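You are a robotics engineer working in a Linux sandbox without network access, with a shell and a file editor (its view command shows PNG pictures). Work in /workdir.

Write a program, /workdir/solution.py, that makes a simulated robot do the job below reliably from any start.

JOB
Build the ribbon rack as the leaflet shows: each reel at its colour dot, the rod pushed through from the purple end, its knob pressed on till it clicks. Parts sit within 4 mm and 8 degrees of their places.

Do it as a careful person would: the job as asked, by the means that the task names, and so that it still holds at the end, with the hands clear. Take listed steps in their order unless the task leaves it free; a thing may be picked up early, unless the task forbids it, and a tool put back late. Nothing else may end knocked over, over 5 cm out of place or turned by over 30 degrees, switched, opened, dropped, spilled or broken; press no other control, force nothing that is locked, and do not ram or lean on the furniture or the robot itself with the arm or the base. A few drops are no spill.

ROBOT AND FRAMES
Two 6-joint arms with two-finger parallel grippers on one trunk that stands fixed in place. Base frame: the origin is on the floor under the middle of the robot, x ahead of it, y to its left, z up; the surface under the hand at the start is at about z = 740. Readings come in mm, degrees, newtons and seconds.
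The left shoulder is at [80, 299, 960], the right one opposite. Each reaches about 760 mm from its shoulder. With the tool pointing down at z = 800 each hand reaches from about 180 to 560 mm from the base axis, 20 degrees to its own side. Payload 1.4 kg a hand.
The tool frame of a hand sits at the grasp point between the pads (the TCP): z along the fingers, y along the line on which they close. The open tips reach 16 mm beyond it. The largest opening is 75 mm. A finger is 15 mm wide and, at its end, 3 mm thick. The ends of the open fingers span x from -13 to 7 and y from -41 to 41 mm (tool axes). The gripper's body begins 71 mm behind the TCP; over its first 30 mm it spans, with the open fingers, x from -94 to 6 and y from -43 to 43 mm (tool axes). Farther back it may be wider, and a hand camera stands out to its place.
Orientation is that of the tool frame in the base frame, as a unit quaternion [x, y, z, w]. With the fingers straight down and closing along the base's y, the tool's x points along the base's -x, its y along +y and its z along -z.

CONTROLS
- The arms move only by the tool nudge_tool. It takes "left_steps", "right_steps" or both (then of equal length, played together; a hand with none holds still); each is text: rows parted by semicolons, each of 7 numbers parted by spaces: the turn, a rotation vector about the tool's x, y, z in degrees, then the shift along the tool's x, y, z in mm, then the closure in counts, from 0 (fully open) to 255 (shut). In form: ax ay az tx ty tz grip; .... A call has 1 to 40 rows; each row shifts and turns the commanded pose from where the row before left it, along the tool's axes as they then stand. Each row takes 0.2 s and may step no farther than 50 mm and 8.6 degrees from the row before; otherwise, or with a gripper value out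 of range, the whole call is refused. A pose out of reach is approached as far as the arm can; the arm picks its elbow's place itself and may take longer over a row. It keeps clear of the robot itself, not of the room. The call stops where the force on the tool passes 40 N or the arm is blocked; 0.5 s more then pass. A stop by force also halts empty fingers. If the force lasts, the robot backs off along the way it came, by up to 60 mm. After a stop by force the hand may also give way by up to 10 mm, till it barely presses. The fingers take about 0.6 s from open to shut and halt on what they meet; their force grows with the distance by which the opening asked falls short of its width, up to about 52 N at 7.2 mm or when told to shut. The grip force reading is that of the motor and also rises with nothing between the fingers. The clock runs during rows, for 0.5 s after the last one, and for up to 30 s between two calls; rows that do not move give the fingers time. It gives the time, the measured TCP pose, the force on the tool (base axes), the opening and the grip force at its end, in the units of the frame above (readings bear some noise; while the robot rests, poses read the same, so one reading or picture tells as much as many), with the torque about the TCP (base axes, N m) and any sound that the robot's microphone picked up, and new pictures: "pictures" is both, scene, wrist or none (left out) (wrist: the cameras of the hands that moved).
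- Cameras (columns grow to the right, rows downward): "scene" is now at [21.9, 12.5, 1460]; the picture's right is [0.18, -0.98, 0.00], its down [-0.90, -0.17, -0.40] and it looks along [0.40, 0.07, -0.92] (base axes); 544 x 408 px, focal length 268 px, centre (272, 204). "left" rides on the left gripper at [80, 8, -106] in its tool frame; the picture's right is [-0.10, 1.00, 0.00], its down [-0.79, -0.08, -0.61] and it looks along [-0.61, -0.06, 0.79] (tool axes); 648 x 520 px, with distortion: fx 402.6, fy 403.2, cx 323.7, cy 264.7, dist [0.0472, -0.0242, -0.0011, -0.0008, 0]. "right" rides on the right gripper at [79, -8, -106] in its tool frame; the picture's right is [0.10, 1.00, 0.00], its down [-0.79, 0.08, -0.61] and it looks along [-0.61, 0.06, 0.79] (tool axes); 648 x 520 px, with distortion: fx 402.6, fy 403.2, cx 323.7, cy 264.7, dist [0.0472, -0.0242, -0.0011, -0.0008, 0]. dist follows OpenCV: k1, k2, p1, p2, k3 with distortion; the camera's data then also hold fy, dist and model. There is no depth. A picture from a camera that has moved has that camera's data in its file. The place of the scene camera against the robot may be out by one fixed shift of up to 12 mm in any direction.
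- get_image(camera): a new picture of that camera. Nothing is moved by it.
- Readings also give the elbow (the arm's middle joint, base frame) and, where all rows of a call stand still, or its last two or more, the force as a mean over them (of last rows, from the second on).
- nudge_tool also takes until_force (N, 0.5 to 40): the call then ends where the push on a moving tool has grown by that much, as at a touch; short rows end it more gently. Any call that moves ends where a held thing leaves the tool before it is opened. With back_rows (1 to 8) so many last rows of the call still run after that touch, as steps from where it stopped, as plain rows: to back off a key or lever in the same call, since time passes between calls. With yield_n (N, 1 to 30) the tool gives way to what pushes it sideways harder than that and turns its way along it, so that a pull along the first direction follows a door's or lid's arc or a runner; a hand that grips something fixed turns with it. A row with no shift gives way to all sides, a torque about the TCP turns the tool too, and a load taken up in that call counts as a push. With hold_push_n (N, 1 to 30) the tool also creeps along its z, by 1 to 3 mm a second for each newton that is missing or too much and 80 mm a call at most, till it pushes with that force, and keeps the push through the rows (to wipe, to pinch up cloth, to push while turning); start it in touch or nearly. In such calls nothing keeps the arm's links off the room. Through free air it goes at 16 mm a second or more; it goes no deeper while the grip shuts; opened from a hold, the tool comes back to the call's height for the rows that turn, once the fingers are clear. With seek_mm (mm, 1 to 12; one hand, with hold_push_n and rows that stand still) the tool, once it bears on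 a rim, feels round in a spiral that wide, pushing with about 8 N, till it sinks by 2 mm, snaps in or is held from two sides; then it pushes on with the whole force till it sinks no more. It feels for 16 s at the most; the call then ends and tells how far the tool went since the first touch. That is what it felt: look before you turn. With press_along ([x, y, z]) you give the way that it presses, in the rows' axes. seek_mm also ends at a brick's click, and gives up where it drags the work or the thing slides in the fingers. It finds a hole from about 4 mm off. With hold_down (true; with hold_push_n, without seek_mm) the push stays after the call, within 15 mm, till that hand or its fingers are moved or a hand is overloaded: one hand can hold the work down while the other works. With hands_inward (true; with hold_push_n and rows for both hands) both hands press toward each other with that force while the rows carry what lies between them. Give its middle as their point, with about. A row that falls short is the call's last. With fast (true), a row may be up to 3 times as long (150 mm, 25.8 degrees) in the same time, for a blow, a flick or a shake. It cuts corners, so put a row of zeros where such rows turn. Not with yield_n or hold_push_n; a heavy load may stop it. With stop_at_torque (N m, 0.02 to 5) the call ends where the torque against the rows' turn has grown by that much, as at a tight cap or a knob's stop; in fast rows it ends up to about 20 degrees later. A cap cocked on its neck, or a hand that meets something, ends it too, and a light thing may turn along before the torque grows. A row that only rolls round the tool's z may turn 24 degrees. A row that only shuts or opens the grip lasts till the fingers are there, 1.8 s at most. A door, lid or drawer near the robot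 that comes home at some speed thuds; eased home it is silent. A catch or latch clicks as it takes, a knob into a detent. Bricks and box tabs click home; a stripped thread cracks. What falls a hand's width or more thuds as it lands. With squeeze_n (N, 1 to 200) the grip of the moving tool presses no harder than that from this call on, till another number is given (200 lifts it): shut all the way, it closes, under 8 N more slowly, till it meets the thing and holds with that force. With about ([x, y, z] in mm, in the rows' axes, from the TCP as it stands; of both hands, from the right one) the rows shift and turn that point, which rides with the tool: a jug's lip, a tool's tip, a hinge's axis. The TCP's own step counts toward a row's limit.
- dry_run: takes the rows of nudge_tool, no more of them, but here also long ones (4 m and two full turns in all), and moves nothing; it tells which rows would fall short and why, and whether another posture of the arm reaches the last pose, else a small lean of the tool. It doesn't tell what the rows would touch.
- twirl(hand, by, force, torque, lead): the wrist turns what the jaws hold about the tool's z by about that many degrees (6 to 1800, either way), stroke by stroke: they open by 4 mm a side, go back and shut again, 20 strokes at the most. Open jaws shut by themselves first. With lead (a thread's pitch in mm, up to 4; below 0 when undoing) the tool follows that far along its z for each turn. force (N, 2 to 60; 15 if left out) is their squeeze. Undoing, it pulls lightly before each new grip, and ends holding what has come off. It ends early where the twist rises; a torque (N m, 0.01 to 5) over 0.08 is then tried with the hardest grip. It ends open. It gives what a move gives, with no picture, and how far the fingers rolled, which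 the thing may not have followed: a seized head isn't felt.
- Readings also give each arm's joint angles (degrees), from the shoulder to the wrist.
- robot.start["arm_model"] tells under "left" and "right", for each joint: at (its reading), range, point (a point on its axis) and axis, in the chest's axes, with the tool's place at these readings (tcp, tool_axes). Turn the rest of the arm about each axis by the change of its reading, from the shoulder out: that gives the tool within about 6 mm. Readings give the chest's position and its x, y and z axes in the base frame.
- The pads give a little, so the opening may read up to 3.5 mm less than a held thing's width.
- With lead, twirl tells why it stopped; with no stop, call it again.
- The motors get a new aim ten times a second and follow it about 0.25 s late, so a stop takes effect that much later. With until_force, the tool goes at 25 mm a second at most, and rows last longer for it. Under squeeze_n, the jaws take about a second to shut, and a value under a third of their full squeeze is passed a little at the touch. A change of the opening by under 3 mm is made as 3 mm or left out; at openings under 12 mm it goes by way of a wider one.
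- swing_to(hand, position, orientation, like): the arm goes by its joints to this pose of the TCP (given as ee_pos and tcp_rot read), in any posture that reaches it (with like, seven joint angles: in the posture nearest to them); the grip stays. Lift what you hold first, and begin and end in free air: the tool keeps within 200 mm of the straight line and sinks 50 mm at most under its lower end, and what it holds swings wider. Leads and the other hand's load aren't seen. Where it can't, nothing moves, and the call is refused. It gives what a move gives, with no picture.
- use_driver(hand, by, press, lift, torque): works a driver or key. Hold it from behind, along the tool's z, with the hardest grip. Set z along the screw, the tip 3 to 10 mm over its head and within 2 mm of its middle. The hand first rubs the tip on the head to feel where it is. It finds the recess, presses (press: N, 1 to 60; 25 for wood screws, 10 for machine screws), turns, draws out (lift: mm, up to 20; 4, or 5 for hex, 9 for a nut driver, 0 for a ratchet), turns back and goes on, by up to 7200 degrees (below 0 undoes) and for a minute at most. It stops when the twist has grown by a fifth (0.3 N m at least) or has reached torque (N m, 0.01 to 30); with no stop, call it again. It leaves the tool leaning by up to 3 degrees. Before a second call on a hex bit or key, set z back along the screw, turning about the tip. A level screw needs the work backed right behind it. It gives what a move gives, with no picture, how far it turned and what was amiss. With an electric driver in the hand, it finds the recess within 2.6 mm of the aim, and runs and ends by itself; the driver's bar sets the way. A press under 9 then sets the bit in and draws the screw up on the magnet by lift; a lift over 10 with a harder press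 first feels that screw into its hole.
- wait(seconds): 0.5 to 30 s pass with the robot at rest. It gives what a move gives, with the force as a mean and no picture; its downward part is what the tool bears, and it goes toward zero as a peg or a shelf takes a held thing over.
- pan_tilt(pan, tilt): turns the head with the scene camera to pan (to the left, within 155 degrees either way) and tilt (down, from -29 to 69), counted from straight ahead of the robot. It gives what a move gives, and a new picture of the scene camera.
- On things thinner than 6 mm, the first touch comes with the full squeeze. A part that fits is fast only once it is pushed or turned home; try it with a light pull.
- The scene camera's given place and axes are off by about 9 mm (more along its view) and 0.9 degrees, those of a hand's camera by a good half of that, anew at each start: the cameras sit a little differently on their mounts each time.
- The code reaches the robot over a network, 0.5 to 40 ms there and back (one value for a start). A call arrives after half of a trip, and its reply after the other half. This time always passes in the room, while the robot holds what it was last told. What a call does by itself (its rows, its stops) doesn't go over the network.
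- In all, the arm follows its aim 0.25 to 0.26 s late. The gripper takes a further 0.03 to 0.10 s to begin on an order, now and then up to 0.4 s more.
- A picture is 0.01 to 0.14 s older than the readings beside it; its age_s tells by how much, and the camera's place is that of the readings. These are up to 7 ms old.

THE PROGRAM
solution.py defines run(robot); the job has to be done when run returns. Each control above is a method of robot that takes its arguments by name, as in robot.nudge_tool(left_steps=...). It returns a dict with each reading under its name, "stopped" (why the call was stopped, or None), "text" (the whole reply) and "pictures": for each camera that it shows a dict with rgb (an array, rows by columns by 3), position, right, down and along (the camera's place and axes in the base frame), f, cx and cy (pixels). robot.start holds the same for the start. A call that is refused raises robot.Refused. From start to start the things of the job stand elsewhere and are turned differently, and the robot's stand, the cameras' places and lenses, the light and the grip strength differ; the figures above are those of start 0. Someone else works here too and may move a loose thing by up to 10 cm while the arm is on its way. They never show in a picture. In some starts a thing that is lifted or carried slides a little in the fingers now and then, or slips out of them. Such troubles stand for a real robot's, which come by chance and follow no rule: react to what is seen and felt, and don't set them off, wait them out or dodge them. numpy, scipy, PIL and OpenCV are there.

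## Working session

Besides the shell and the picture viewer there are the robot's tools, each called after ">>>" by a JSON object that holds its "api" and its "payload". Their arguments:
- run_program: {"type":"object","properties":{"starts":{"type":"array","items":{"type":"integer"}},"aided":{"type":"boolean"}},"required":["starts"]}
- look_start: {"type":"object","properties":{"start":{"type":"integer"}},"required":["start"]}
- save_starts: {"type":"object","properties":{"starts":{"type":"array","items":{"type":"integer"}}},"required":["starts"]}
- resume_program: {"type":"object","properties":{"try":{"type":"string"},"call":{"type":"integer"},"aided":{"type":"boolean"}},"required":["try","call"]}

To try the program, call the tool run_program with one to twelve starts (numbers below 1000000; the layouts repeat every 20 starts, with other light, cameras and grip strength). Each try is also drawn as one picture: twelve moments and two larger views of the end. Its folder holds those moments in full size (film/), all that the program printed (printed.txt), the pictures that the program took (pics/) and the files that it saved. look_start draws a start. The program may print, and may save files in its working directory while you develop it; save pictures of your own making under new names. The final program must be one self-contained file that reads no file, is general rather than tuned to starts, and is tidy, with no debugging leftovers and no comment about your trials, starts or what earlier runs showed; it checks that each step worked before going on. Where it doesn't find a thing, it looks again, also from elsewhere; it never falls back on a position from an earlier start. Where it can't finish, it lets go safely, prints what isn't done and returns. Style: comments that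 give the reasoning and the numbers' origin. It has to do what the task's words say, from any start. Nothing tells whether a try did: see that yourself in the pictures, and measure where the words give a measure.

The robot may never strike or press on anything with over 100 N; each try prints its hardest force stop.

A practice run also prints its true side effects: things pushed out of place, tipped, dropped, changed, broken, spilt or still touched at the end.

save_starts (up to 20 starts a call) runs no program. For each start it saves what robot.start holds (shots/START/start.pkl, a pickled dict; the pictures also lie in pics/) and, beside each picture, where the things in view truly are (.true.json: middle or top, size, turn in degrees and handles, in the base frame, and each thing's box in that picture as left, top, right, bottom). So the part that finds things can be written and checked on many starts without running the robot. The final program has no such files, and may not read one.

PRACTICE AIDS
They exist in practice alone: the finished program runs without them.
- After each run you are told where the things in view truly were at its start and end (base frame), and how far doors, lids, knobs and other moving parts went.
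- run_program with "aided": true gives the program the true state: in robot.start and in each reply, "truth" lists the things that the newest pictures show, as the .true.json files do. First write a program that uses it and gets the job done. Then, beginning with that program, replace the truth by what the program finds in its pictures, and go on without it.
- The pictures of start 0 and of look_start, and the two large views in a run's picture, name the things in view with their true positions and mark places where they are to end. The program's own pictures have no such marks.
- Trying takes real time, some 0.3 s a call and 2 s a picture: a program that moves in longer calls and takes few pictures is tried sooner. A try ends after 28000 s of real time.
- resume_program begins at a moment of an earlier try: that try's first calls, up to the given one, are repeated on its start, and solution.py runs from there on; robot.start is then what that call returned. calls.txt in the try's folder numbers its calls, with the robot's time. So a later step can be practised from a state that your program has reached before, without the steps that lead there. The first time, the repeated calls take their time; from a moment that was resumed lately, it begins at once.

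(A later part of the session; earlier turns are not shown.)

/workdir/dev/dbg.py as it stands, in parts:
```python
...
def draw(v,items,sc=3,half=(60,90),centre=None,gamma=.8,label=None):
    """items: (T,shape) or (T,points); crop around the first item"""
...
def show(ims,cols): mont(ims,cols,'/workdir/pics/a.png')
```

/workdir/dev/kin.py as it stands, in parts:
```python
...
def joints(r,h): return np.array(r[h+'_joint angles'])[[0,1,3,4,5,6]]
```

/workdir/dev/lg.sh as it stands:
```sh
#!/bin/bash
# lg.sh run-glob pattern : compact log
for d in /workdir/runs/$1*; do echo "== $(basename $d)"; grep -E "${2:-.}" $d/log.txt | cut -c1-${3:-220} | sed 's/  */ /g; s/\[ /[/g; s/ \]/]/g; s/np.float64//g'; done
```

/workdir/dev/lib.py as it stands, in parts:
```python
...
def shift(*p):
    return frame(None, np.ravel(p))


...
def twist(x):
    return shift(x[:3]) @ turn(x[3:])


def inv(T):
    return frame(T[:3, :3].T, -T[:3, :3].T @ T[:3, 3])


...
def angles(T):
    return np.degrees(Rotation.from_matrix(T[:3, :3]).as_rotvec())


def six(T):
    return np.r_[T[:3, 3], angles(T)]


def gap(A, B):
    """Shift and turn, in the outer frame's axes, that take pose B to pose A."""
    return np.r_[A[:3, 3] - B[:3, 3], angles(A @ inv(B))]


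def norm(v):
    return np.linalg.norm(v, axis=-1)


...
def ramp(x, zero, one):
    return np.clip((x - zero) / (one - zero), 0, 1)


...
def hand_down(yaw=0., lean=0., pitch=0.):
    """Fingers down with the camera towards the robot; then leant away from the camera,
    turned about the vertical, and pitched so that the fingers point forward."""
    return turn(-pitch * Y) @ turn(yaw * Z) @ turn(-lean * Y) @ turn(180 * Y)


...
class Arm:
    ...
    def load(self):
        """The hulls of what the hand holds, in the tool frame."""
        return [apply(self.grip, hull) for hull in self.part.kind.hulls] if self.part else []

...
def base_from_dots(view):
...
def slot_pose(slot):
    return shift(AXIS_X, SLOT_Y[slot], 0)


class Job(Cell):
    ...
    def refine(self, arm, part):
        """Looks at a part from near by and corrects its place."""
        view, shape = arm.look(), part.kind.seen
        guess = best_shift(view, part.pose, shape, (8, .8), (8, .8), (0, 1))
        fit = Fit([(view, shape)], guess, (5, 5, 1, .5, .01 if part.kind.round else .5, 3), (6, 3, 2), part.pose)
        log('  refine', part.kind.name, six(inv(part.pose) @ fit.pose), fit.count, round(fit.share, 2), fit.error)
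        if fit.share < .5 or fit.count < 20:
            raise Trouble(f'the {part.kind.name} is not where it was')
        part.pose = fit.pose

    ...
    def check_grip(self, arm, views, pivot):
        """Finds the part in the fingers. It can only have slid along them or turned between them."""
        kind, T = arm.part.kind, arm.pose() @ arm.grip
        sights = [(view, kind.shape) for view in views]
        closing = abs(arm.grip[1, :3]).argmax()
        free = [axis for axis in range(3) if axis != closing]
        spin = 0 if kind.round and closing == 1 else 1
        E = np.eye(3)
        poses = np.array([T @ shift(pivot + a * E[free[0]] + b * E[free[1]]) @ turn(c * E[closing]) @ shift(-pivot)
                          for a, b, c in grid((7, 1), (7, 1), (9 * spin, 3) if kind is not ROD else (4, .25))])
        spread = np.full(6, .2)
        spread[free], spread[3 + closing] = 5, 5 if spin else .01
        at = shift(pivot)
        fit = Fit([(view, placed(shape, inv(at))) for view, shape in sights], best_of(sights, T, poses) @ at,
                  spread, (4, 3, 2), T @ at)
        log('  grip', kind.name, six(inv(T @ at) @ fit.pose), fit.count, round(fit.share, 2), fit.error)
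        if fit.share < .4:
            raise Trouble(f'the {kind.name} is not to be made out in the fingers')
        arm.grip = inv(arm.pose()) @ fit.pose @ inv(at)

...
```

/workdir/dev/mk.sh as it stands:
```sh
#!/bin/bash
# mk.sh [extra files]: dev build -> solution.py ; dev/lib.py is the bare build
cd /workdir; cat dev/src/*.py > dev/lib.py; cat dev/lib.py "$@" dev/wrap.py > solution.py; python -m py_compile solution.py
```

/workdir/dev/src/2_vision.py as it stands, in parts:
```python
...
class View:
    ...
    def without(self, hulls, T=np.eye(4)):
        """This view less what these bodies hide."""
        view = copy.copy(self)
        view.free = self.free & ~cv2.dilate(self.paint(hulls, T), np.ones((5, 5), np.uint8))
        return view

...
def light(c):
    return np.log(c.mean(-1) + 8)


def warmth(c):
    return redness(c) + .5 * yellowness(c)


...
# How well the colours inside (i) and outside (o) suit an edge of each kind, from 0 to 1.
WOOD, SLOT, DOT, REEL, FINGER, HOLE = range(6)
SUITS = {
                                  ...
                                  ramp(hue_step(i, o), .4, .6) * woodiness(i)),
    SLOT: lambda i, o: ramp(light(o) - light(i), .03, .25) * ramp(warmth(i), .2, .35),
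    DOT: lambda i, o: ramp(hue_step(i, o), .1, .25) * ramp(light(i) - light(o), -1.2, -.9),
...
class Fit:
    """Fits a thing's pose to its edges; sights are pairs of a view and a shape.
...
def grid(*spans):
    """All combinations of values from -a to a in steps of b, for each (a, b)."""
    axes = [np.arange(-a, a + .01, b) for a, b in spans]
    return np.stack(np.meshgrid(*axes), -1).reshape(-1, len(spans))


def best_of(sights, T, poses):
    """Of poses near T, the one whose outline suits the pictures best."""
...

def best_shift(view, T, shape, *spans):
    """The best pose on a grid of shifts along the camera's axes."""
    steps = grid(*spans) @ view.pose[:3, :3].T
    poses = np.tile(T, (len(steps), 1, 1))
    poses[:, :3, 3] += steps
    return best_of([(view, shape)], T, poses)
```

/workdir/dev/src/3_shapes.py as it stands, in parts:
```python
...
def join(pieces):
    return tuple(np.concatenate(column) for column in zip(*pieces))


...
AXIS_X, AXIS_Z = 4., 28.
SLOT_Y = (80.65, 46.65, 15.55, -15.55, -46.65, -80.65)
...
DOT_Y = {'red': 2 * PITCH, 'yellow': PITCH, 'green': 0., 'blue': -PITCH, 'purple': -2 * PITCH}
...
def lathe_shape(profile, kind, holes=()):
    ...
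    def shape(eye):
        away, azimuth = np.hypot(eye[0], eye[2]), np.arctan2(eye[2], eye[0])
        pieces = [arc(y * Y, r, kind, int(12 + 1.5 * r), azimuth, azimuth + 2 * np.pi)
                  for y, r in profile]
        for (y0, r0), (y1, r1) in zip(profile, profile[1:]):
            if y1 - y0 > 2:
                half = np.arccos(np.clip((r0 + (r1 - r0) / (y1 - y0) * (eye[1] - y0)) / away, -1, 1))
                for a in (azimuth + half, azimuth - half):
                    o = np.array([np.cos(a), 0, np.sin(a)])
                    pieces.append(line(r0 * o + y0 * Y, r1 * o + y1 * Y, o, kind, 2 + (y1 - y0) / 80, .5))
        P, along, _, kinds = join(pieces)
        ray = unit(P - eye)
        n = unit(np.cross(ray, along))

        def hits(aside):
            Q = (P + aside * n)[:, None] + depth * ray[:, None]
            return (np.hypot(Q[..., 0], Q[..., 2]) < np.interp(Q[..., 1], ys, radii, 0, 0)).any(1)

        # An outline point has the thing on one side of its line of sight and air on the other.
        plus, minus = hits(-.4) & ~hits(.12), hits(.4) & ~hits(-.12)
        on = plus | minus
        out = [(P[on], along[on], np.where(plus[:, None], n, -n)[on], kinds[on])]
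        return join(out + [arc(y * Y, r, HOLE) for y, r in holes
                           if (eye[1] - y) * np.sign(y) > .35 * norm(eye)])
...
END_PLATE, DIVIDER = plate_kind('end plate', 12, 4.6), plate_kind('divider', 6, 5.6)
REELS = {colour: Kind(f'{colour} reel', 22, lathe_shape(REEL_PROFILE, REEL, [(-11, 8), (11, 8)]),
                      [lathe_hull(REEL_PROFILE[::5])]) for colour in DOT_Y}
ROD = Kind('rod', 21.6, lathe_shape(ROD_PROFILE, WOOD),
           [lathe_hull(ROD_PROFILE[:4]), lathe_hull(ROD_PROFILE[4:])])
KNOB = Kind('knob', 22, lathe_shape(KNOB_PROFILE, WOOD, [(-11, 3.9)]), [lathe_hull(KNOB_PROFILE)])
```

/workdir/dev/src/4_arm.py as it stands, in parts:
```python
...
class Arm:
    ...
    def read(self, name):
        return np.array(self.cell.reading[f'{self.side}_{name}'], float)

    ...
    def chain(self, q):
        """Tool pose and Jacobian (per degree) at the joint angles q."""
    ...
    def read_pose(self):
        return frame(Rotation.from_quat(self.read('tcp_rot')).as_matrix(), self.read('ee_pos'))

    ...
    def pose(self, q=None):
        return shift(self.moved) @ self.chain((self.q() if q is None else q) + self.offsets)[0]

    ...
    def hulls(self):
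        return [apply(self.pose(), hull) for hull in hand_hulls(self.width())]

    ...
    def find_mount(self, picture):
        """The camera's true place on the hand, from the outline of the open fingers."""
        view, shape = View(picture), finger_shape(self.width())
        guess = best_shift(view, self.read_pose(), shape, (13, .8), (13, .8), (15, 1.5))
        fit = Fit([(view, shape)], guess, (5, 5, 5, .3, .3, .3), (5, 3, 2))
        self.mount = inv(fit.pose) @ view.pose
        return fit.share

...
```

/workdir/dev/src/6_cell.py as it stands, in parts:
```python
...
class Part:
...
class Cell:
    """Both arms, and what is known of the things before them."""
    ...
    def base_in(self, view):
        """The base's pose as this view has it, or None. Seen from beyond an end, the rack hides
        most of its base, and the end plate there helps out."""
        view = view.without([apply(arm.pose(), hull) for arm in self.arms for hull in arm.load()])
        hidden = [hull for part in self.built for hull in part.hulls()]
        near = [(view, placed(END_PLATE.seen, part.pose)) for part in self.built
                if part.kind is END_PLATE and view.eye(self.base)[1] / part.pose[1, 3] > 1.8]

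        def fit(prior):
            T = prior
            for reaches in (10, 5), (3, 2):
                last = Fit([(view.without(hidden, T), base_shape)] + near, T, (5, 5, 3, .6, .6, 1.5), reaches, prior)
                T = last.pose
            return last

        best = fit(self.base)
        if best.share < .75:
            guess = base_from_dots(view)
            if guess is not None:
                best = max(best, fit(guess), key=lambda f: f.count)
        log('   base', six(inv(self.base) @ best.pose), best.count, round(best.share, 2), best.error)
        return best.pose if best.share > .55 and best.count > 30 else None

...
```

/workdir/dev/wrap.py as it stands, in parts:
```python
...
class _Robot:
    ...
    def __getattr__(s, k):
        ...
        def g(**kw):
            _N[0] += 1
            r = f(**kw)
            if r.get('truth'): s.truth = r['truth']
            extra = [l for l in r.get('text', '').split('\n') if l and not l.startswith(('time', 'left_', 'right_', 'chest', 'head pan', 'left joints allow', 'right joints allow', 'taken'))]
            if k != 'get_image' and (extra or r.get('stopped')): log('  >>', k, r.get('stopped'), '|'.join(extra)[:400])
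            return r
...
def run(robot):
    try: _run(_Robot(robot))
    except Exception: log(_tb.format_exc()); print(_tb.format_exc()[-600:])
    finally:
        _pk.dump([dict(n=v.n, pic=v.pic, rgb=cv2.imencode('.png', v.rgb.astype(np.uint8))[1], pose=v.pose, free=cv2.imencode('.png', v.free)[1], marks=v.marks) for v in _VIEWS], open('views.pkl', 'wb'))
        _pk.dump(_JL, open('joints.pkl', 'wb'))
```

View /workdir/pics/a.png

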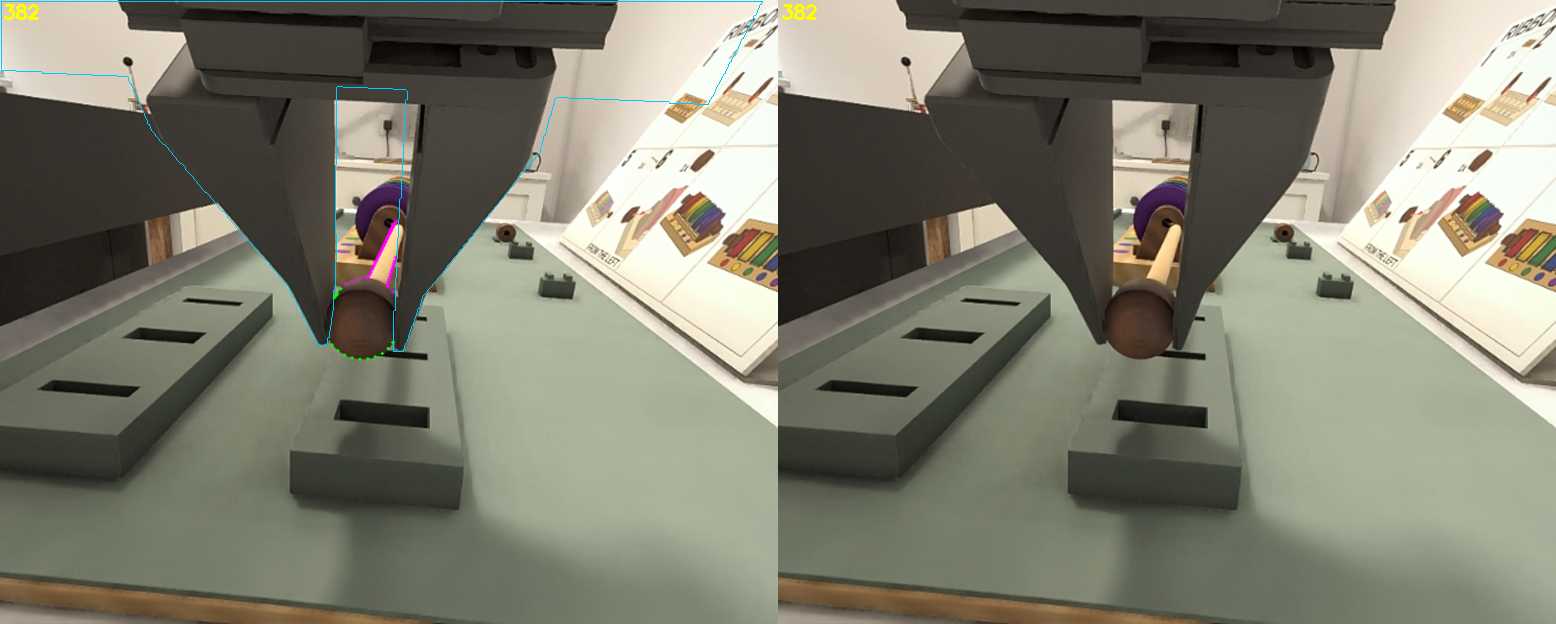

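View /workdir/runs/013_start0/film.png

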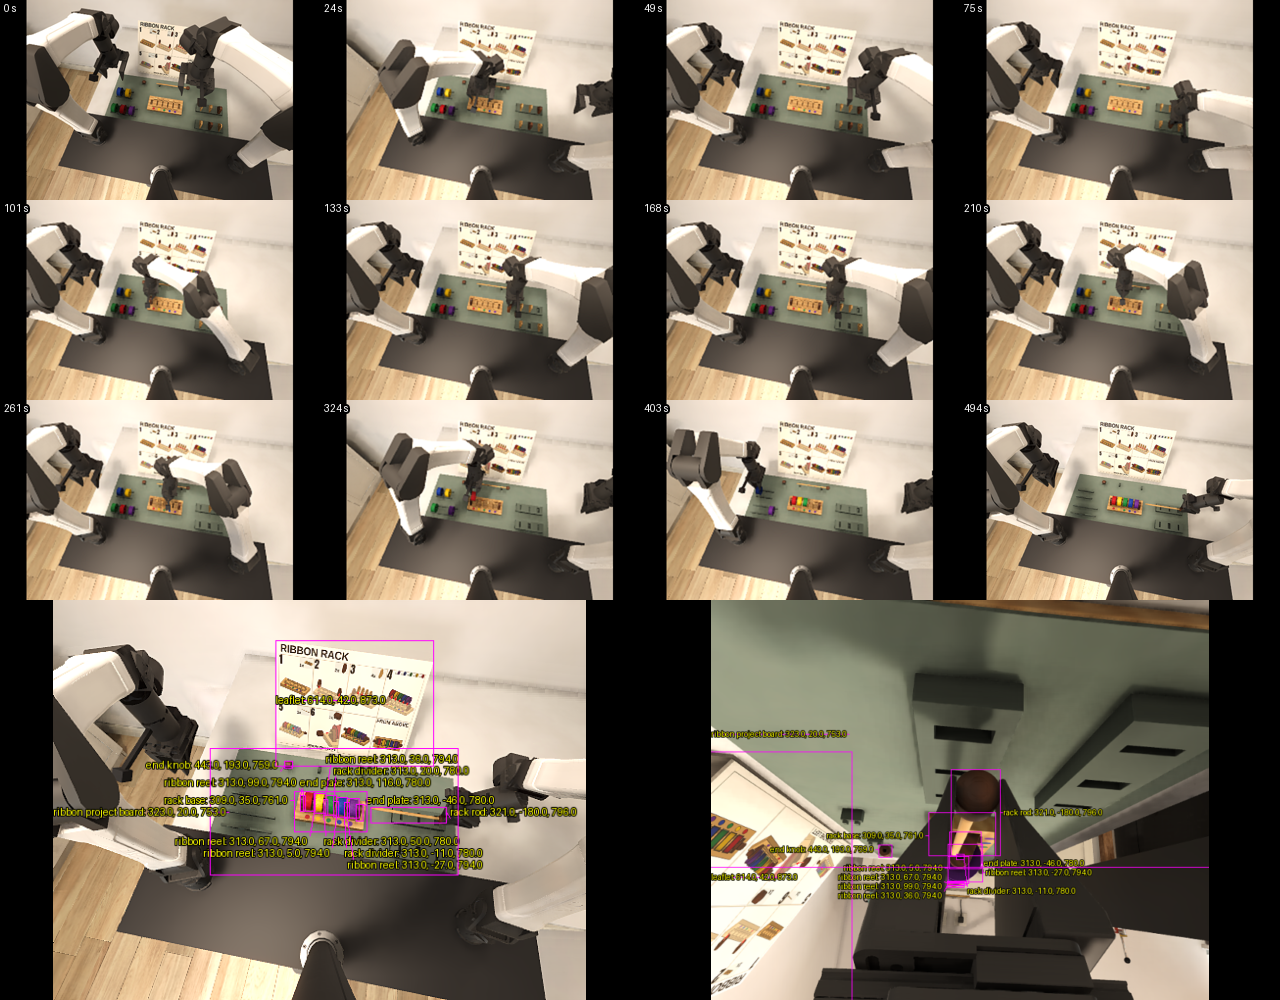

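```bash
cd /workdir; dev/lg.sh 013_start0 "mount|cal|ROD|rod|pitch" 220; tail -25 runs/013_start0/calls.txt | cut -c1-150; cat runs/013_start0/printed.txt | tail -5; python - <<'E'
import pickle,numpy as np,sys
sys.path.insert(0,'dev')
from lib import *
np.set_printoptions(suppress=True,precision=2,linewidth=200)
J=pickle.load(open('runs/013_start0/joints.pkl','rb'))
for j in J[-14:]: print(j['n'],j['side'],j['T'][:3,3],angles(j['T']@inv(hand_down(90,35))),j['q'],j['W'][:3])
E
```

```text
== 013_start0
[0] mount 1.0 [74.55 14.66 -98.88 -28.31 -31.51 91.64]
[0] mount 0.9905660377358491 [84.47 -16.5 -108.61 -30.57 -27.62 81.3]
[13] cal (6, (1.771497338222735)) [-0.38 -0.25 0.21 -1.02 0.87 1.43] [-8.2 0.2 -1.05]
[26] cal (6, (1.7715821337578788)) [-0.82 0.35 0.02 1.18 -0.06 0.03] [-0.72 0.67 -1.22]
[365] ROD
[366] pitch 0 up 6.0
[370] refine rod [-2.54 -4.32 -0.99 0.32 -0. -0.08] 114 0.89 [0.18 1.14 0.6 0.26 0.01 0.11]
[377] took rod 20.4 [0.77 1.13 -0.79 0.25 -0.88 -0.12]
[382] grip rod [0.04 2.64 -0.97 0.38 -0. 0.] 15 0.21 [0.19 1.58 0.64 3.32 0.2 0.2]
[382] Traceback (most recent call last):
 self.thread_rod()
 File "solution.py", line 1095, in thread_rod
<run_path>.Trouble: the rod is not to be made out in the fingers
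358 459.5 s nudge_tool
359 460.4 s nudge_tool
360 461.8 s nudge_tool
361 464.5 s nudge_tool
362 464.5 s get_image
363 465.3 s nudge_tool
364 466.4 s nudge_tool
365 467.9 s nudge_tool
366 471.9 s nudge_tool
367 473.0 s nudge_tool
368 477.8 s nudge_tool
369 479.3 s nudge_tool
370 479.3 s get_image
371 480.5 s nudge_tool
372 481.8 s nudge_tool
373 482.8 s nudge_tool
374 483.7 s nudge_tool
375 484.6 s nudge_tool
376 485.5 s nudge_tool
377 486.6 s nudge_tool
378 488.1 s nudge_tool
379 489.9 s nudge_tool
380 492.2 s nudge_tool
381 493.9 s nudge_tool
382 493.9 s get_image
    ~~~~~~~~~~~~~~~^^^^^^^^^^^^^^^^^^^^^^^^^^^^
  File "solution.py", line 954, in check_grip
    raise Trouble(f'the {kind.name} is not to be made out in the fingers')
<run_path>.Trouble: the rod is not to be made out in the fingers

367 right [ 272.79 -403.05  940.19] [-27.73  27.31 -87.31] [-20.9    1.62 111.45  65.34  90.6  -21.49] [-0.1 -0.7  0.7]
368 right [441.06 -98.82 854.6 ] [ 0.56 -0.3   0.31] [ 21.08  30.66  95.57  38.35  56.98 -66.2 ] [-0.7 -1.2  0.2]
369 right [ 443.   -101.35  808.39] [ 0.15  0.11 -0.07] [ 20.45  35.7   98.89  30.5   57.24 -66.19] [ 0.  -0.2  1.2]
371 right [440.26 -95.42 793.59] [ 0.24  0.05 -0.21] [ 21.66  37.15 100.45  26.75  57.42 -64.98] [ 1.2 -0.6  0.2]
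372 right [442.71 -95.19 771.07] [ 0.4  -0.14  0.22] [ 21.2   40.44 100.82  23.19  57.2  -65.62] [0.  1.2 0.2]
373 right [439.46 -96.73 770.96] [0.09 0.74 0.25] [ 21.15  40.43 100.71  24.3   57.17 -65.71] [-1.5 -0.5 -0.9]
374 right [442.56 -95.59 772.77] [0.29 0.19 0.24] [ 21.17  40.4  100.36  24.09  57.17 -65.69] [-0.8 -0.1  0.1]
375 right [444.02 -95.14 771.97] [ 0.44 -0.22  0.05] [ 21.2   40.45 100.59  23.26  57.22 -65.48] [ 1.2  0.  -0.7]
376 right [440.2  -96.76 771.45] [0.12 0.71 0.06] [ 21.11  40.41 100.62  24.28  57.18 -65.53] [-1.1  0.1  0.4]
377 right [439.87 -96.96 771.69] [0.07 0.88 0.04] [ 21.09  40.43 100.5   24.56  57.17 -65.52] [-0.4  0.3  1.4]
378 right [439.01 -97.29 790.09] [-0.04  1.14  0.11] [ 21.13  38.12  99.5   28.19  57.17 -65.6 ] [ 0.1  1.  -1. ]
379 right [438.12 -97.85 852.34] [-0.05  1.05  0.1 ] [ 21.08  31.36  94.76  39.6   57.21 -65.61] [ 0.8  0.3 -1.4]
380 right [ 310.13 -285.82  853.85] [-0.36  0.03 -0.38] [  -9.48    5.85  129.15   50.15   56.   -101.84] [ 1.2 -0.7 -0.8]
381 right [ 312.53 -284.09  801.9 ] [-0.8  -0.1  -0.45] [  -8.43   13.75  134.28   36.37   56.32 -100.82] [-0.3 -0.4  0.4]
```

```bash
cd /workdir; dev/mk.sh; cat > dev/t30.py <<'E'
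from dbg import *
V=load('013_start0'); v=V[382]
B=shift(309,35,765.5)
print(v.rgb[260,324],v.pose[:3,3])
full=copy.copy(v); full.free=np.ones_like(v.free)
items=[(B,base_shape),(B@shift(AXIS_X,SLOT_Y[5],0),END_PLATE.seen),(shift(443,193,759),KNOB.shape)]
show([draw(full,items,sc=5,half=(110,70),centre=(300,320))],1)
E
python dev/t30.py
```

```text
[23. 15. 10.] [ 327.92 -415.13  844.27]
```

View /workdir/pics/a.png

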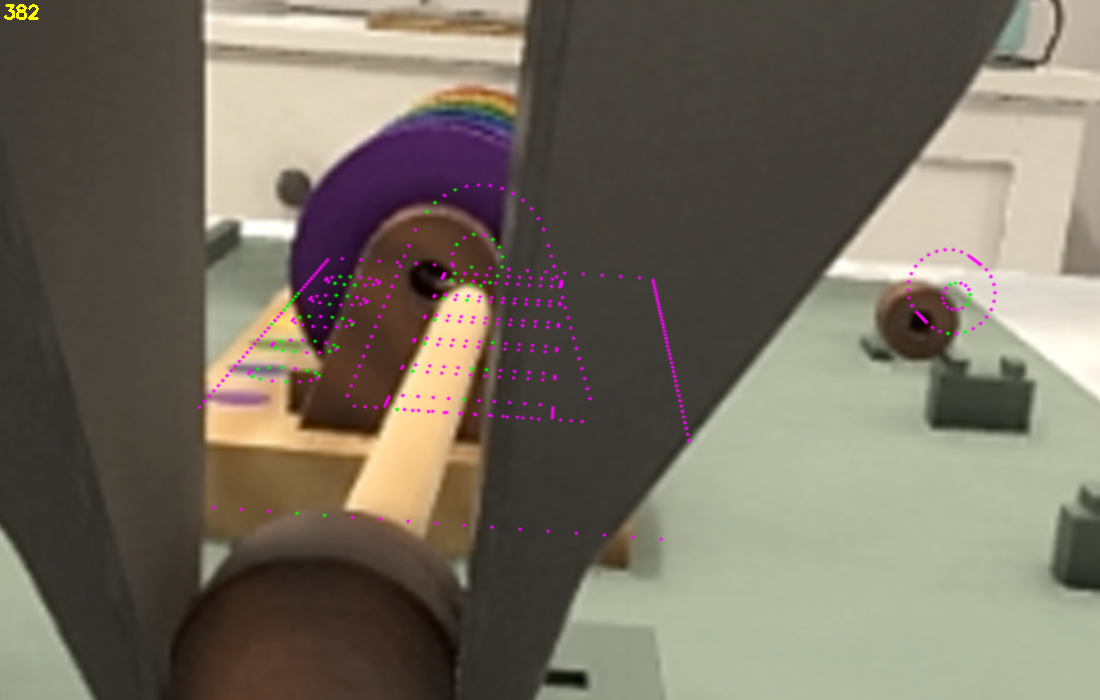

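```bash
cd /workdir; cat >> dev/wrap.py <<'E'
# ---- checkpoints: the job's state as it stands after each call (taken just before the next one)
import io as _io, base64 as _b64
_KINDS = {k.name: k for k in [END_PLATE, DIVIDER, ROD, KNOB, *REELS.values()]}
_STATES = {}; _JOB = []
_C0 = Cell.__init__
def _cinit(s, robot): _C0(s, robot); _JOB[:] = [s]
Cell.__init__ = _cinit
def _snap():
    if not _JOB: return
    j = _JOB[0]
    def part(p): return None if p is None else (p.kind.name, {k: v for k, v in p.__dict__.items() if k != 'kind'})
    arms = [dict({k: v for k, v in a.__dict__.items() if k not in ('cell', 'robot', 'part')}, part=part(a.part)) for a in j.arms]
    rest = {k: v for k, v in j.__dict__.items() if k not in ('robot', 'reading', 'arms', 'left', 'right', 'built', 'loose') and not callable(v)}
    try: _STATES[_N[0]] = _pk.dumps(dict(arms=arms, rest=rest, built=[part(p) for p in j.built], loose=[part(p) for p in j.loose], reading={k: v for k, v in j.reading.items() if k not in ('pictures', 'truth')}))
    except Exception as e: pass
def restore(robot, blob, n):
    st = _pk.loads(_b64.b64decode(blob)); _N[0] = n
    def part(p):
        if p is None: return None
        q = Part.__new__(Part); q.__dict__.update(p[1]); q.kind = _KINDS[p[0]]; return q
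    robot.start = dict(st['reading'], **{k: v for k, v in robot.start.items() if k not in ('arm_model',)})
    j = Job(robot); j.__dict__.update(st['rest']); j.built = [part(p) for p in st['built']]; j.loose = [part(p) for p in st['loose']]
    for a, d in zip(j.arms, st['arms']): a.__dict__.update(d); a.part = part(d['part'])
    return j
E
python - <<'E'
import re
s=open('/workdir/dev/wrap.py').read()
s=s.replace("            _N[0] += 1\n            r = f(**kw)","            _snap(); _N[0] += 1\n            r = f(**kw)")
s=s.replace("        _pk.dump(_JL, open('joints.pkl', 'wb'))","        _pk.dump(_JL, open('joints.pkl', 'wb')); _snap(); _pk.dump(_STATES, open('states.pkl', 'wb'))")
open('/workdir/dev/wrap.py','w').write(s)
E
cat > dev/res.sh <<'E'
#!/bin/bash
# res.sh RUN CALL 'python statements using job' : dev build that resumes from a checkpoint
cd /workdir; python - "$@" > /tmp/res.py <<'P'
import sys,pickle,base64
run,n,code=sys.argv[1],int(sys.argv[2]),sys.argv[3]
S=pickle.load(open(f'runs/{run}/states.pkl','rb'))
print(f"def run(robot):\n    job=restore(robot,{base64.b64encode(S[n])!r},{n}); L,R=job.arms\n"+''.join('    '+l+'\n' for l in code.split('\n')))
P
dev/mk.sh /tmp/res.py
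E
chmod +x dev/res.sh
# hand-made checkpoint for 013_start0 after call 367
cat > dev/t31.py <<'E'
from dbg import *
S=pickle.load(open('/workdir/shots/0/start.pkl','rb'))
J=pickle.load(open('/workdir/runs/013_start0/joints.pkl','rb'))
print([(j['n'],j['side']) for j in J if 362<j['n']<370])
class R: start=S
job=Job(R())
arms=[]
for a,m,o,mv in zip(job.arms,([74.55,14.66,-98.88,-28.31,-31.51,91.64],[84.47,-16.5,-108.61,-30.57,-27.62,81.3]),([-0.38,-0.25,0.21,-1.02,0.87,1.43],[-0.82,0.35,0.02,1.18,-0.06,0.03]),([-8.2,0.2,-1.05],[-0.72,0.67,-1.22])):
    last=[j for j in J if j['side']==a.side and j['n']<=367][-1]
    a.mount=twist(np.array(m)); a.offsets=np.array(o); a.moved=np.array(mv); a.aim=last['aims'][-1]
    a.closure=int(round(255*(1-(28 if a.sign>0 else 31.6)/75)))
    arms.append(dict({k:v for k,v in a.__dict__.items() if k not in('cell','robot')}))
built=[('end plate' if s in(0,5) else 'divider',dict(pose=slot_pose(s))) for s in range(6)]+[(f'{c} reel',dict(pose=shift(AXIS_X,y,27))) for c,y in DOT_Y.items()]
st=dict(arms=arms,rest=dict(base=shift(309,35,765.5)),built=built,loose=[],reading={k:v for k,v in S.items() if k not in('pictures','truth')})
pickle.dump({367:pickle.dumps(st)},open('/workdir/runs/013_start0/states.pkl','wb'))
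E
python dev/t31.py
```

```text
[(363, 'left'), (364, 'left'), (365, 'left'), (366, 'left'), (367, 'right'), (368, 'right'), (369, 'right')]
```

```bash
cd /workdir; python - <<'E'
import re
def sub(f,a,b):
    s=open(f).read(); assert a in s,(f,a); open(f,'w').write(s.replace(a,b,1))
f='dev/src/2_vision.py'
sub(f,"WOOD, SLOT, DOT, REEL, FINGER, HOLE = range(6)","WOOD, PALE, SLOT, DOT, REEL, FINGER, HOLE = range(7)")
sub(f,"    SLOT: lambda","    PALE: lambda i, o: ramp(warmth(i), .1, .2) * np.maximum(ramp(light(i) - light(o), .05, .25),\n                                                            ramp(warmth(i) - warmth(o), .04, .2)),\n    SLOT: lambda")
f='dev/src/3_shapes.py'
sub(f,"""        P, along, _, kinds = join(pieces)
""","""        P, along, _, kinds = join(pieces)
        kinds[np.hypot(P[:, 0], P[:, 2]) < 4.1] = PALE      # only the rod's shaft is so thin
""")
f='dev/src/6_cell.py'
sub(f,"""        best = fit(self.base)
        if best.share < .75:
            guess = base_from_dots(view)
            if guess is not None:
                best = max(best, fit(guess), key=lambda f: f.count)
""","""        best = fit(self.base)
        if best.share < .8:
            whole = [(view.without(hidden, self.base), base_shape)] + near
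            guesses = best_shift(whole, self.base, (16, 1), (16, 1), (0, 1)), base_from_dots(view)
            best = max([best] + [fit(T) for T in guesses if T is not None], key=lambda f: f.count)
""")
f='dev/src/2_vision.py'
sub(f,'''def best_shift(view, T, shape, *spans):
    """The best pose on a grid of shifts along the camera's axes."""
    steps = grid(*spans) @ view.pose[:3, :3].T
    poses = np.tile(T, (len(steps), 1, 1))
    poses[:, :3, 3] += steps
    return best_of([(view, shape)], T, poses)''','''def best_shift(sights, T, *spans):
    """The best pose on a grid of shifts along the first camera's axes."""
    steps = grid(*spans) @ sights[0][0].pose[:3, :3].T
    poses = np.tile(T, (len(steps), 1, 1))
    poses[:, :3, 3] += steps
    return best_of(sights, T, poses)''')
sub('dev/src/4_arm.py',"best_shift(view, self.read_pose(), shape, (13","best_shift([(view, shape)], self.read_pose(), (13")
f='dev/src/7_job.py'
sub(f,"best_shift(view, part.pose, shape, (8","best_shift([(view, shape)], part.pose, (8")
sub(f,"""        at = shift(pivot)
""","""        if kind is ROD:
            spread[5] = .7
        at = shift(pivot)
""")
E
dev/mk.sh; cat > dev/t30.py <<'E'
from dbg import *
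import lib
lib.log=print
V=load('013_start0'); v=V[382]
S=pickle.load(open('/workdir/shots/0/start.pkl','rb'))
J=pickle.load(open('/workdir/runs/013_start0/joints.pkl','rb'))
class R: start=S
job=Job(R()); job.base=shift(309,35,765.5)
job.built=[Part(END_PLATE if s in(0,5) else DIVIDER,slot_pose(s)) for s in range(6)]+[Part(REELS[c],shift(AXIS_X,y,27)) for c,y in DOT_Y.items()]
a=job.right; a.pose=lambda: J[-1]['T']; a.part=Part(ROD,None); a.grip=inv(shift(0,-98.5,6)@hand_down(90,35))
job.check_grip(a,[v],-93*Y)
B=job.base_in(v)
hid=v.without([h for p in job.built for h in p.hulls()],B).without(a.load(),a.pose())
show([draw(v,[(B@shift(AXIS_X,SLOT_Y[5],0),END_PLATE.seen),(a.pose()@a.grip,ROD.shape)],sc=4,half=(80,70),centre=(320,310)),draw(hid,[(B,base_shape)],sc=4,half=(80,70),centre=(320,310))],2)
E
python dev/t30.py
```

```text
  grip rod [ 0.06  3.53 -2.08 -0.15  0.    0.27] 67 0.93 [0.18 1.37 0.57 0.49 0.2  0.23]
   base [-8.81 -2.36 -5.11 -0.23 -0.16 -0.16] 84 0.81 [0.86 4.16 0.92 0.4  0.52 0.47]
```

View /workdir/pics/a.png

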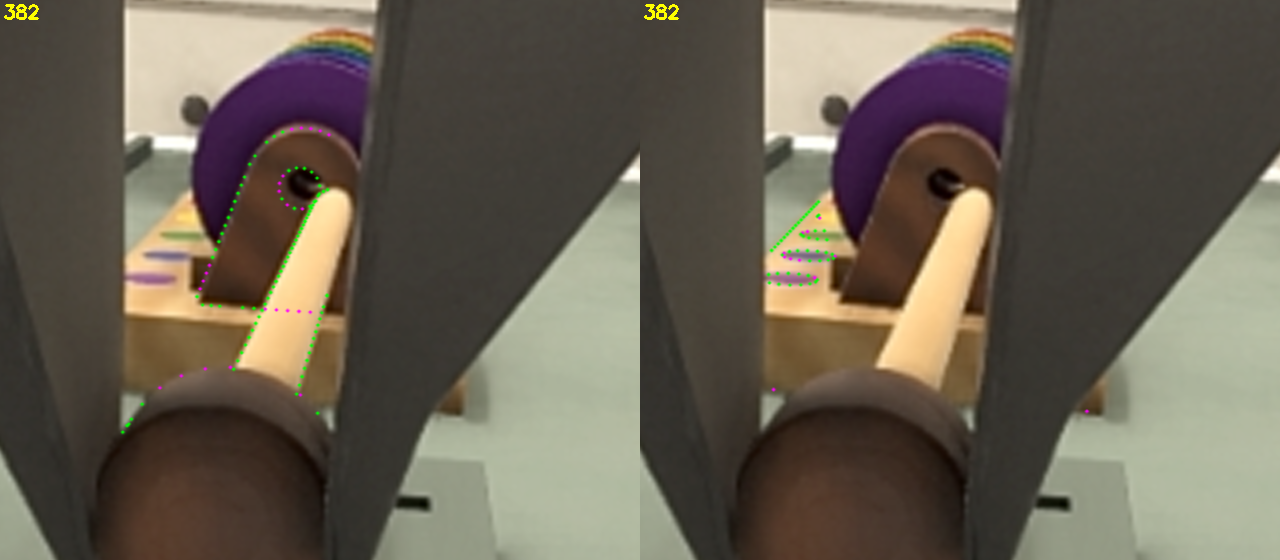

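```bash
cd /workdir; dev/lg.sh 013 "refine|cal " 75 | awk '{print}' | cut -c1-90; cat > dev/t32.py <<'E'
from dbg import *
import sys
for run,st,bc in (('013_start0',0,(309,35)),('013_start1',1,(409,85)),('013_start11',11,(509,35))):
    V=load(run); S=pickle.load(open(f'/workdir/shots/{st}/start.pkl','rb')); J=pickle.load(open(f'/workdir/runs/{run}/joints.pkl','rb'))
    class R: start=S
    job=Job(R()); B=shift(*bc,765.5); out={}
    for a in job.arms:
        a.find_mount(S['pictures'][a.side]); D=[]
        for n,v in V.items():
            if n==0: continue
            last=[j for j in J if j['side']==a.side and j['n']<=n]
            if not last: continue
            j=last[-1]
            if norm(gap(j['T']@a.mount,v.pose)[:3])>20: continue
            v.pose=j['T']@a.mount
            ms=[m for m in v.marks if norm((m[2])[:3,3]-B[:3,3])<25 and len(m[0])>100 and m[1].mean()>.7]
            if not ms: continue
            m=ms[-1]
            D.append((n,j['q'],inv(m[3])@m[2],m[1].sum()))   # base in camera
        out[a.side]=(D,a.mount)
        print(run,a.side,len(D),np.ptp([d[1] for d in D],axis=0),np.mean([d[1] for d in D[:6]],0),np.ptp([d[1] for d in D[:6]],axis=0))
    pickle.dump(out,open(f'/workdir/dev/cal_{st}.pkl','wb'))
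E
python dev/t32.py
```

```text
== 013_start0
[13] cal (6, (1.771497338222735)) [-0.38 -0.25 0.21 -1.02 0.87 
[26] cal (6, (1.7715821337578788)) [-0.82 0.35 0.02 1.18 -0.06
[39] refine end plate [-4.79 -2.1 -0.2 -0.21 -0.01 -1.77] 58 0.81 [0.45
[78] refine end plate [-5.72 -4.13 -0.15 -0.09 0. -0.77] 56 0.78 [0.36
[103] refine divider [-4.26 -0.76 -0.17 0.04 -0.03 -0.4] 63 0.95 [0.47 
[133] refine divider [-6.86 -2.35 -0.26 -0.05 -0.03 -0.11] 66 1.0 [0.44 0
[168] refine divider [-4.3 -1.89 -0.18 0.04 -0.03 -0.62] 61 0.92 [0.48 
[201] refine divider [-4.96 -2.8 -0.19 0. -0.02 -0.52] 56 0.85 [0.48 
[230] refine red reel [-4.33 3.35 -0.46 0.24 -0. -0.03] 59 0.69 [0.32
[253] refine yellow reel [-3.86 3.7 -0.31 0.13 0. -0.53] 60 0.7 [0.
[280] refine green reel [-4.76 2.3 -0.36 0.08 0. -0.1] 53 0.63 [0.
[301] refine blue reel [-4.81 3.48 -0.39 0.05 0. -0.37] 52 0.59 [0.3
[323] refine purple reel [-3.14 1.47 -0.35 0. 0. -0.61] 45 0.5 [0.
[370] refine rod [-2.54 -4.32 -0.99 0.32 -0. -0.08] 114 0.89 [0.18 1.1
== 013_start1
[13] cal (6, (1.7755082738568717)) [-0.59 -0.81 0.45 -4.63 -0.81
[26] cal (6, (2.2733636988134265)) [-0.4 0.18 0.09 1.37 -1.26
[39] refine end plate [-3.35 -1.35 -0.15 -0.05 0.01 -0.49] 45 0.62 [0.34
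[65] refine end plate [3.88 -2.02 0.36 0.1 0.02 -0.22] 58 0.81 [0.47
[90] refine end plate [-3.5 -3.14 -0.31 -0.08 0.02 -1.78] 55 0.76 [0.36
[118] refine divider [-2.82 -0.87 -0.11 -0.09 0.03 -1.01] 54 0.93 [1.28 
[156] refine divider [-3.85 -2.45 -0.25 -0.31 0.03 -0.99] 58 0.88 [1.01 
[193] refine divider [-2.53 -1.4 -0.12 -0.21 0.02 -0.78] 59 0.89 [1.02 
== 013_start11
[13] cal (6, (6.117007701456787)) [-1.03 2.19 -0.99 1.55 0.98 
[26] cal (6, (1.4413083704182839)) [-0.89 -0.21 0.29 1.32 -0.68
[39] refine end plate [-4.96 -0.84 -0.16 -0.16 -0. -2.76] 50 0.69 [0.51
[71] refine end plate [0.24 3.01 -0.14 0.11 -0.04 -0.31] 53 0.74 [0.7 
[103] refine end plate [-4.52 -1.42 -0.25 -0.2 0.02 -0.78] 59 0.82 [0.4
[129] refine divider [-4.68 -1.43 -0.29 -0.15 -0. -1.03] 50 1.0 [1.7 0
013_start0 left 30 [ 31.    52.98  65.09  51.7   40.1  126.65] [ 51.47  10.39 110.61  49.37  95.51  23.51] [ 30.18  22.12  33.85  44.47  40.1  126.65]
013_start0 right 27 [ 30.11  50.71  70.12  48.16  37.21 118.12] [58.72 23.13 94.56 50.7  97.66 31.51] [ 20.83  26.58  40.57  42.71  37.21 118.12]
013_start1 left 14 [ 32.17  34.89  42.24  53.68  41.08 122.13] [32.27 21.91 95.52 54.47 92.79  5.6 ] [ 26.16  28.02  42.24  50.82  39.69 122.13]
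013_start1 right 34 [ 24.98  47.08  71.3   49.43  38.58 117.7 ] [51.52 42.79 61.95 62.2  97.79 28.33] [ 20.8   30.25  58.93  49.43  38.17 117.7 ]
013_start11 left 12 [ 23.01  39.81  69.75  66.8   40.32 116.45] [32.3  44.85 61.36 59.26 91.15  5.25] [ 20.85  33.67  64.2   59.41  38.73 116.45]
013_start11 right 25 [ 24.65  41.5   63.79  59.49  46.64 117.99] [40.14 49.29 52.97 61.71 96.4  13.2 ] [ 23.09  22.22  49.78  53.58  43.21 117.99]
```

```bash
cd /workdir; cat > dev/t33.py <<'E'
from dbg import *
for run,st,bc in (('013_start0',0,(309,35)),('013_start1',1,(409,85)),('013_start11',11,(509,35))):
    V=load(run); S=pickle.load(open(f'/workdir/shots/{st}/start.pkl','rb')); J=pickle.load(open(f'/workdir/runs/{run}/joints.pkl','rb'))
    class R: start=S
    job=Job(R()); B=shift(*bc,765.5); out=pickle.load(open(f'/workdir/dev/cal_{st}.pkl','rb'))
    for a in job.arms:
        D,M=out[a.side]; extra=[]
        for n in ((28,30) if a.sign<0 else (33,35)):
            v=V[n]; j=[j for j in J if j['side']==a.side and j['n']<=n][-1]
            f=Fit([(v,base_shape)],best_shift([(v,base_shape)],B,(12,1),(12,1),(0,1)),(20,20,20,5,5,5),(8,5,3,2))
            if f.count>120: extra.append((n,j['q'],inv(v.pose)@f.pose,f.count)); print('   extra',n,f.count,round(f.share,2),six(inv(B)@f.pose))
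        for name,DD,rot in (('6',D[:6],1e-3),('6+rot',D[:6],.3),('6+2',D[:6]+extra,1e-3),('6+2+rot',D[:6]+extra,.3),('all',D+extra,1e-3),('all+rot',D+extra,.3)):
            def mis(x):
                m=M@twist(x[9:])
                return np.r_[np.ravel([gap(shift(x[6:9])@a.chain(q+x[:6])[0],B@inv(C)@inv(m))/[.8,.8,.8,.2,.2,.2] for n,q,C,c in DD]),x[:6]/2.5,x[6:9]/15,x[9:12]/(rot*3),x[12:]/rot]
            r=least_squares(mis,np.zeros(15),loss='soft_l1'); x=r.x
            print(st,a.side[0],name.ljust(8),x[:6],x[6:9],x[9:] if rot>.1 else '',np.sqrt((r.fun[:-15]**2).mean()).round(2))
E
python dev/t33.py | sed 's/  */ /g'
```

```text
 extra 33 218 0.98 [-5.02 4.18 -4.48 0.57 0.67 -0.09]
0 l 6 [-0.37 -0.84 0.69 -0.91 0.89 1.42] [-6.54 -1.74 -1.82] 0.88
0 l 6+rot [-0.17 -0.82 0.71 -0.86 0.75 1.64] [-5.24 -1.05 -2.04] [-0.17 0.01 -0.19 -0.17 0.15 0.15] 0.76
0 l 6+2 [-0.11 -0.56 0.77 -1.29 0.88 1.7 ] [-5.71 -0.07 0.1 ] 1.2
0 l 6+2+rot [ 0.05 -0.43 0.5 -1. 0.66 1.97] [-4.77 1.37 -0.88] [-0.44 0.04 -0.04 -0.27 0.16 0.27] 1.01
0 l all [-0.49 -0.05 -1.06 0.02 0.96 1.59] [-9.2 0.42 -4.27] 1.11
0 l all+rot [-0.4 0.08 -0.01 -1.14 0.87 1.86] [-7.98 2.14 -0.18] [-1.59 1.15 -0.38 -0.05 -0.02 0.22] 0.97
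 extra 28 182 0.99 [-5.21 -2.95 -3.99 -0.29 0.68 0.17]
0 r 6 [-0.85 -0.35 0.73 1.2 -0.02 -0.02] [ 0.88 3.35 -2.27] 0.91
0 r 6+rot [-0.56 -0.5 0.97 1.01 -0.12 0.35] [ 3.03 2.32 -1.97] [ 0.3 -0.04 0.02 0.04 -0.14 -0.23] 0.85
0 r 6+2 [-0.43 0.16 0.8 0.67 -0.02 0.41] [2.85 0.76 1.34] 1.25
0 r 6+2+rot [-0.31 0.01 0.82 0.72 -0.21 0.73] [ 4.17 -0.24 0.61] [ 0.57 -0.17 0.04 -0.07 -0.12 -0.36] 1.13
0 r all [-0.37 0.46 -0.55 1.6 0.15 0.57] [ 2.34 -1.09 -1.55] 1.09
0 r all+rot [-0.37 0.51 -0.15 1.34 -0.54 0.99] [ 4.24 -2.77 -1.37] [ 1.07 -0.1 -0.63 -0.61 -0.09 -0.6 ] 0.96
 extra 33 210 0.99 [-4.62 2.8 -3.48 0.67 0.52 -0.08]
1 l 6 [-0.44 -1.26 0.96 -4.71 -0.76 0.12] [-19.58 0.19 -1.48] 0.7
1 l 6+rot [-0.32 -1.17 0.78 -4.55 -0.81 0.23] [-19.45 1.05 -1.92] [ 0.01 0.09 0.05 -0.08 0.1 0.07] 0.66
1 l 6+2 [-0.26 -0.94 0.65 -4.74 -0.77 0.33] [-20.01 2.31 -0.94] 0.97
1 l 6+2+rot [-0.17 -0.85 0.4 -4.49 -0.86 0.42] [-20.07 3.14 -1.77] [-0.06 0.3 0.17 -0.11 0.12 0.11] 0.92
1 l all [-0.31 -0.67 -0.02 -4.41 -0.74 0.4 ] [-21.67 2.72 -1.55] 1.01
1 l all+rot [-0.22 -0.68 0.16 -4.65 -0.79 0.55] [-21.43 3.67 -0.91] [-0.18 0.41 0.06 0.1 0.02 0.06] 1.0
 extra 28 192 1.0 [-2.84 -3.19 -6.2 -0.47 0.52 0.28]
1 r 6 [-0.39 -0.68 0.8 1.51 -1.24 -4.33] [ 6.03 1.35 -5.44] 1.12
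1 r 6+rot [-0.55 -0.43 0.53 1.76 -1.29 -4.46] [ 4.77 1.86 -4.91] [-0.11 -0.09 0.47 -0.28 0.06 0.03] 0.97
1 r 6+2 [-0.3 -0.41 0.43 1.59 -1.26 -4.22] [ 6.1 0.3 -4.86] 1.45
1 r 6+2+rot [-0.51 -0.09 -0.19 2.17 -1.34 -4.32] [ 4.88 0.79 -5.42] [ 0.28 -0.21 0.24 -0.37 0.11 -0.04] 1.26
1 r all [-0.76 0.78 -1.36 2.15 -1.33 -4.79] [ 1.57 -0.48 -4.05] 1.22
1 r all+rot [-0.89 1.07 -1.3 2.25 -1.6 -4.62] [ 2.11 -1.16 -2.42] [ 1.3 -0.1 -0.34 -0.57 0.2 -0.13] 1.06
 extra 33 203 1.0 [-6.7 5.03 -3.68 0.31 0.83 -0.17]
11 l 6 [-0.95 0.48 0.11 1.98 0.98 0.02] [ 1.32 -5.66 -0.12] 2.32
11 l 6+rot [-0.36 0.74 -0.25 2.16 0.84 0.44] [ 2.28 -1.63 0.24] [ 0.21 0.16 0.75 -0.09 0.39 0.12] 2.11
11 l 6+2 [-0.47 0.4 0.1 2.09 1.02 0.53] [ 3.88 -2.61 -0.32] 2.42
11 l 6+2+rot [ 0.04 0.55 -0.21 2.37 0.81 0.99] [ 5.27 1.1 -0.63] [-0.13 0.2 0.64 -0.17 0.38 0.27] 2.23
11 l all [-0.13 0.51 -0.25 2.26 1.07 0.91] [ 4.89 -0.55 -0.16] 2.07
11 l all+rot [ 0.26 0.31 -0.11 2.31 0.93 1.24] [ 6.73 2.14 -0.7 ] [-0.06 -0.03 0.27 0.05 0.3 0.18] 2.01
 extra 28 178 0.98 [-3.31 -1.42 -2.55 -0.2 0.19 -0.08]
11 r 6 [-0.83 -1.01 0.87 1.56 -0.72 -0.53] [ 3.13 4.68 -6.51] 0.85
11 r 6+rot [-0.73 -1.09 0.92 1.5 -0.78 -0.42] [ 3.54 3.73 -6.76] [ 0.02 0.12 0.27 0.1 -0.1 -0.09] 0.81
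11 r 6+2 [-0.38 -0.39 0.11 1.74 -0.63 -0.11] [ 4.47 0.85 -4.88] 0.99
11 r 6+2+rot [-0.28 -0.55 0.22 1.71 -0.81 0.11] [ 5.34 -0.53 -5.54] [ 0.45 0.18 0.25 0.03 -0.12 -0.27] 0.91
11 r all [-0.78 0.77 -1.63 2.44 -0.93 -0.59] [ 0.95 1.67 -3.48] 1.82
11 r all+rot [-0.81 0.74 -1.3 2.01 -1.21 -0.36] [ 1.34 0.06 -2.54] [ 1.03 0.3 -0.37 0.1 -0.06 -0.41] 1.71
```

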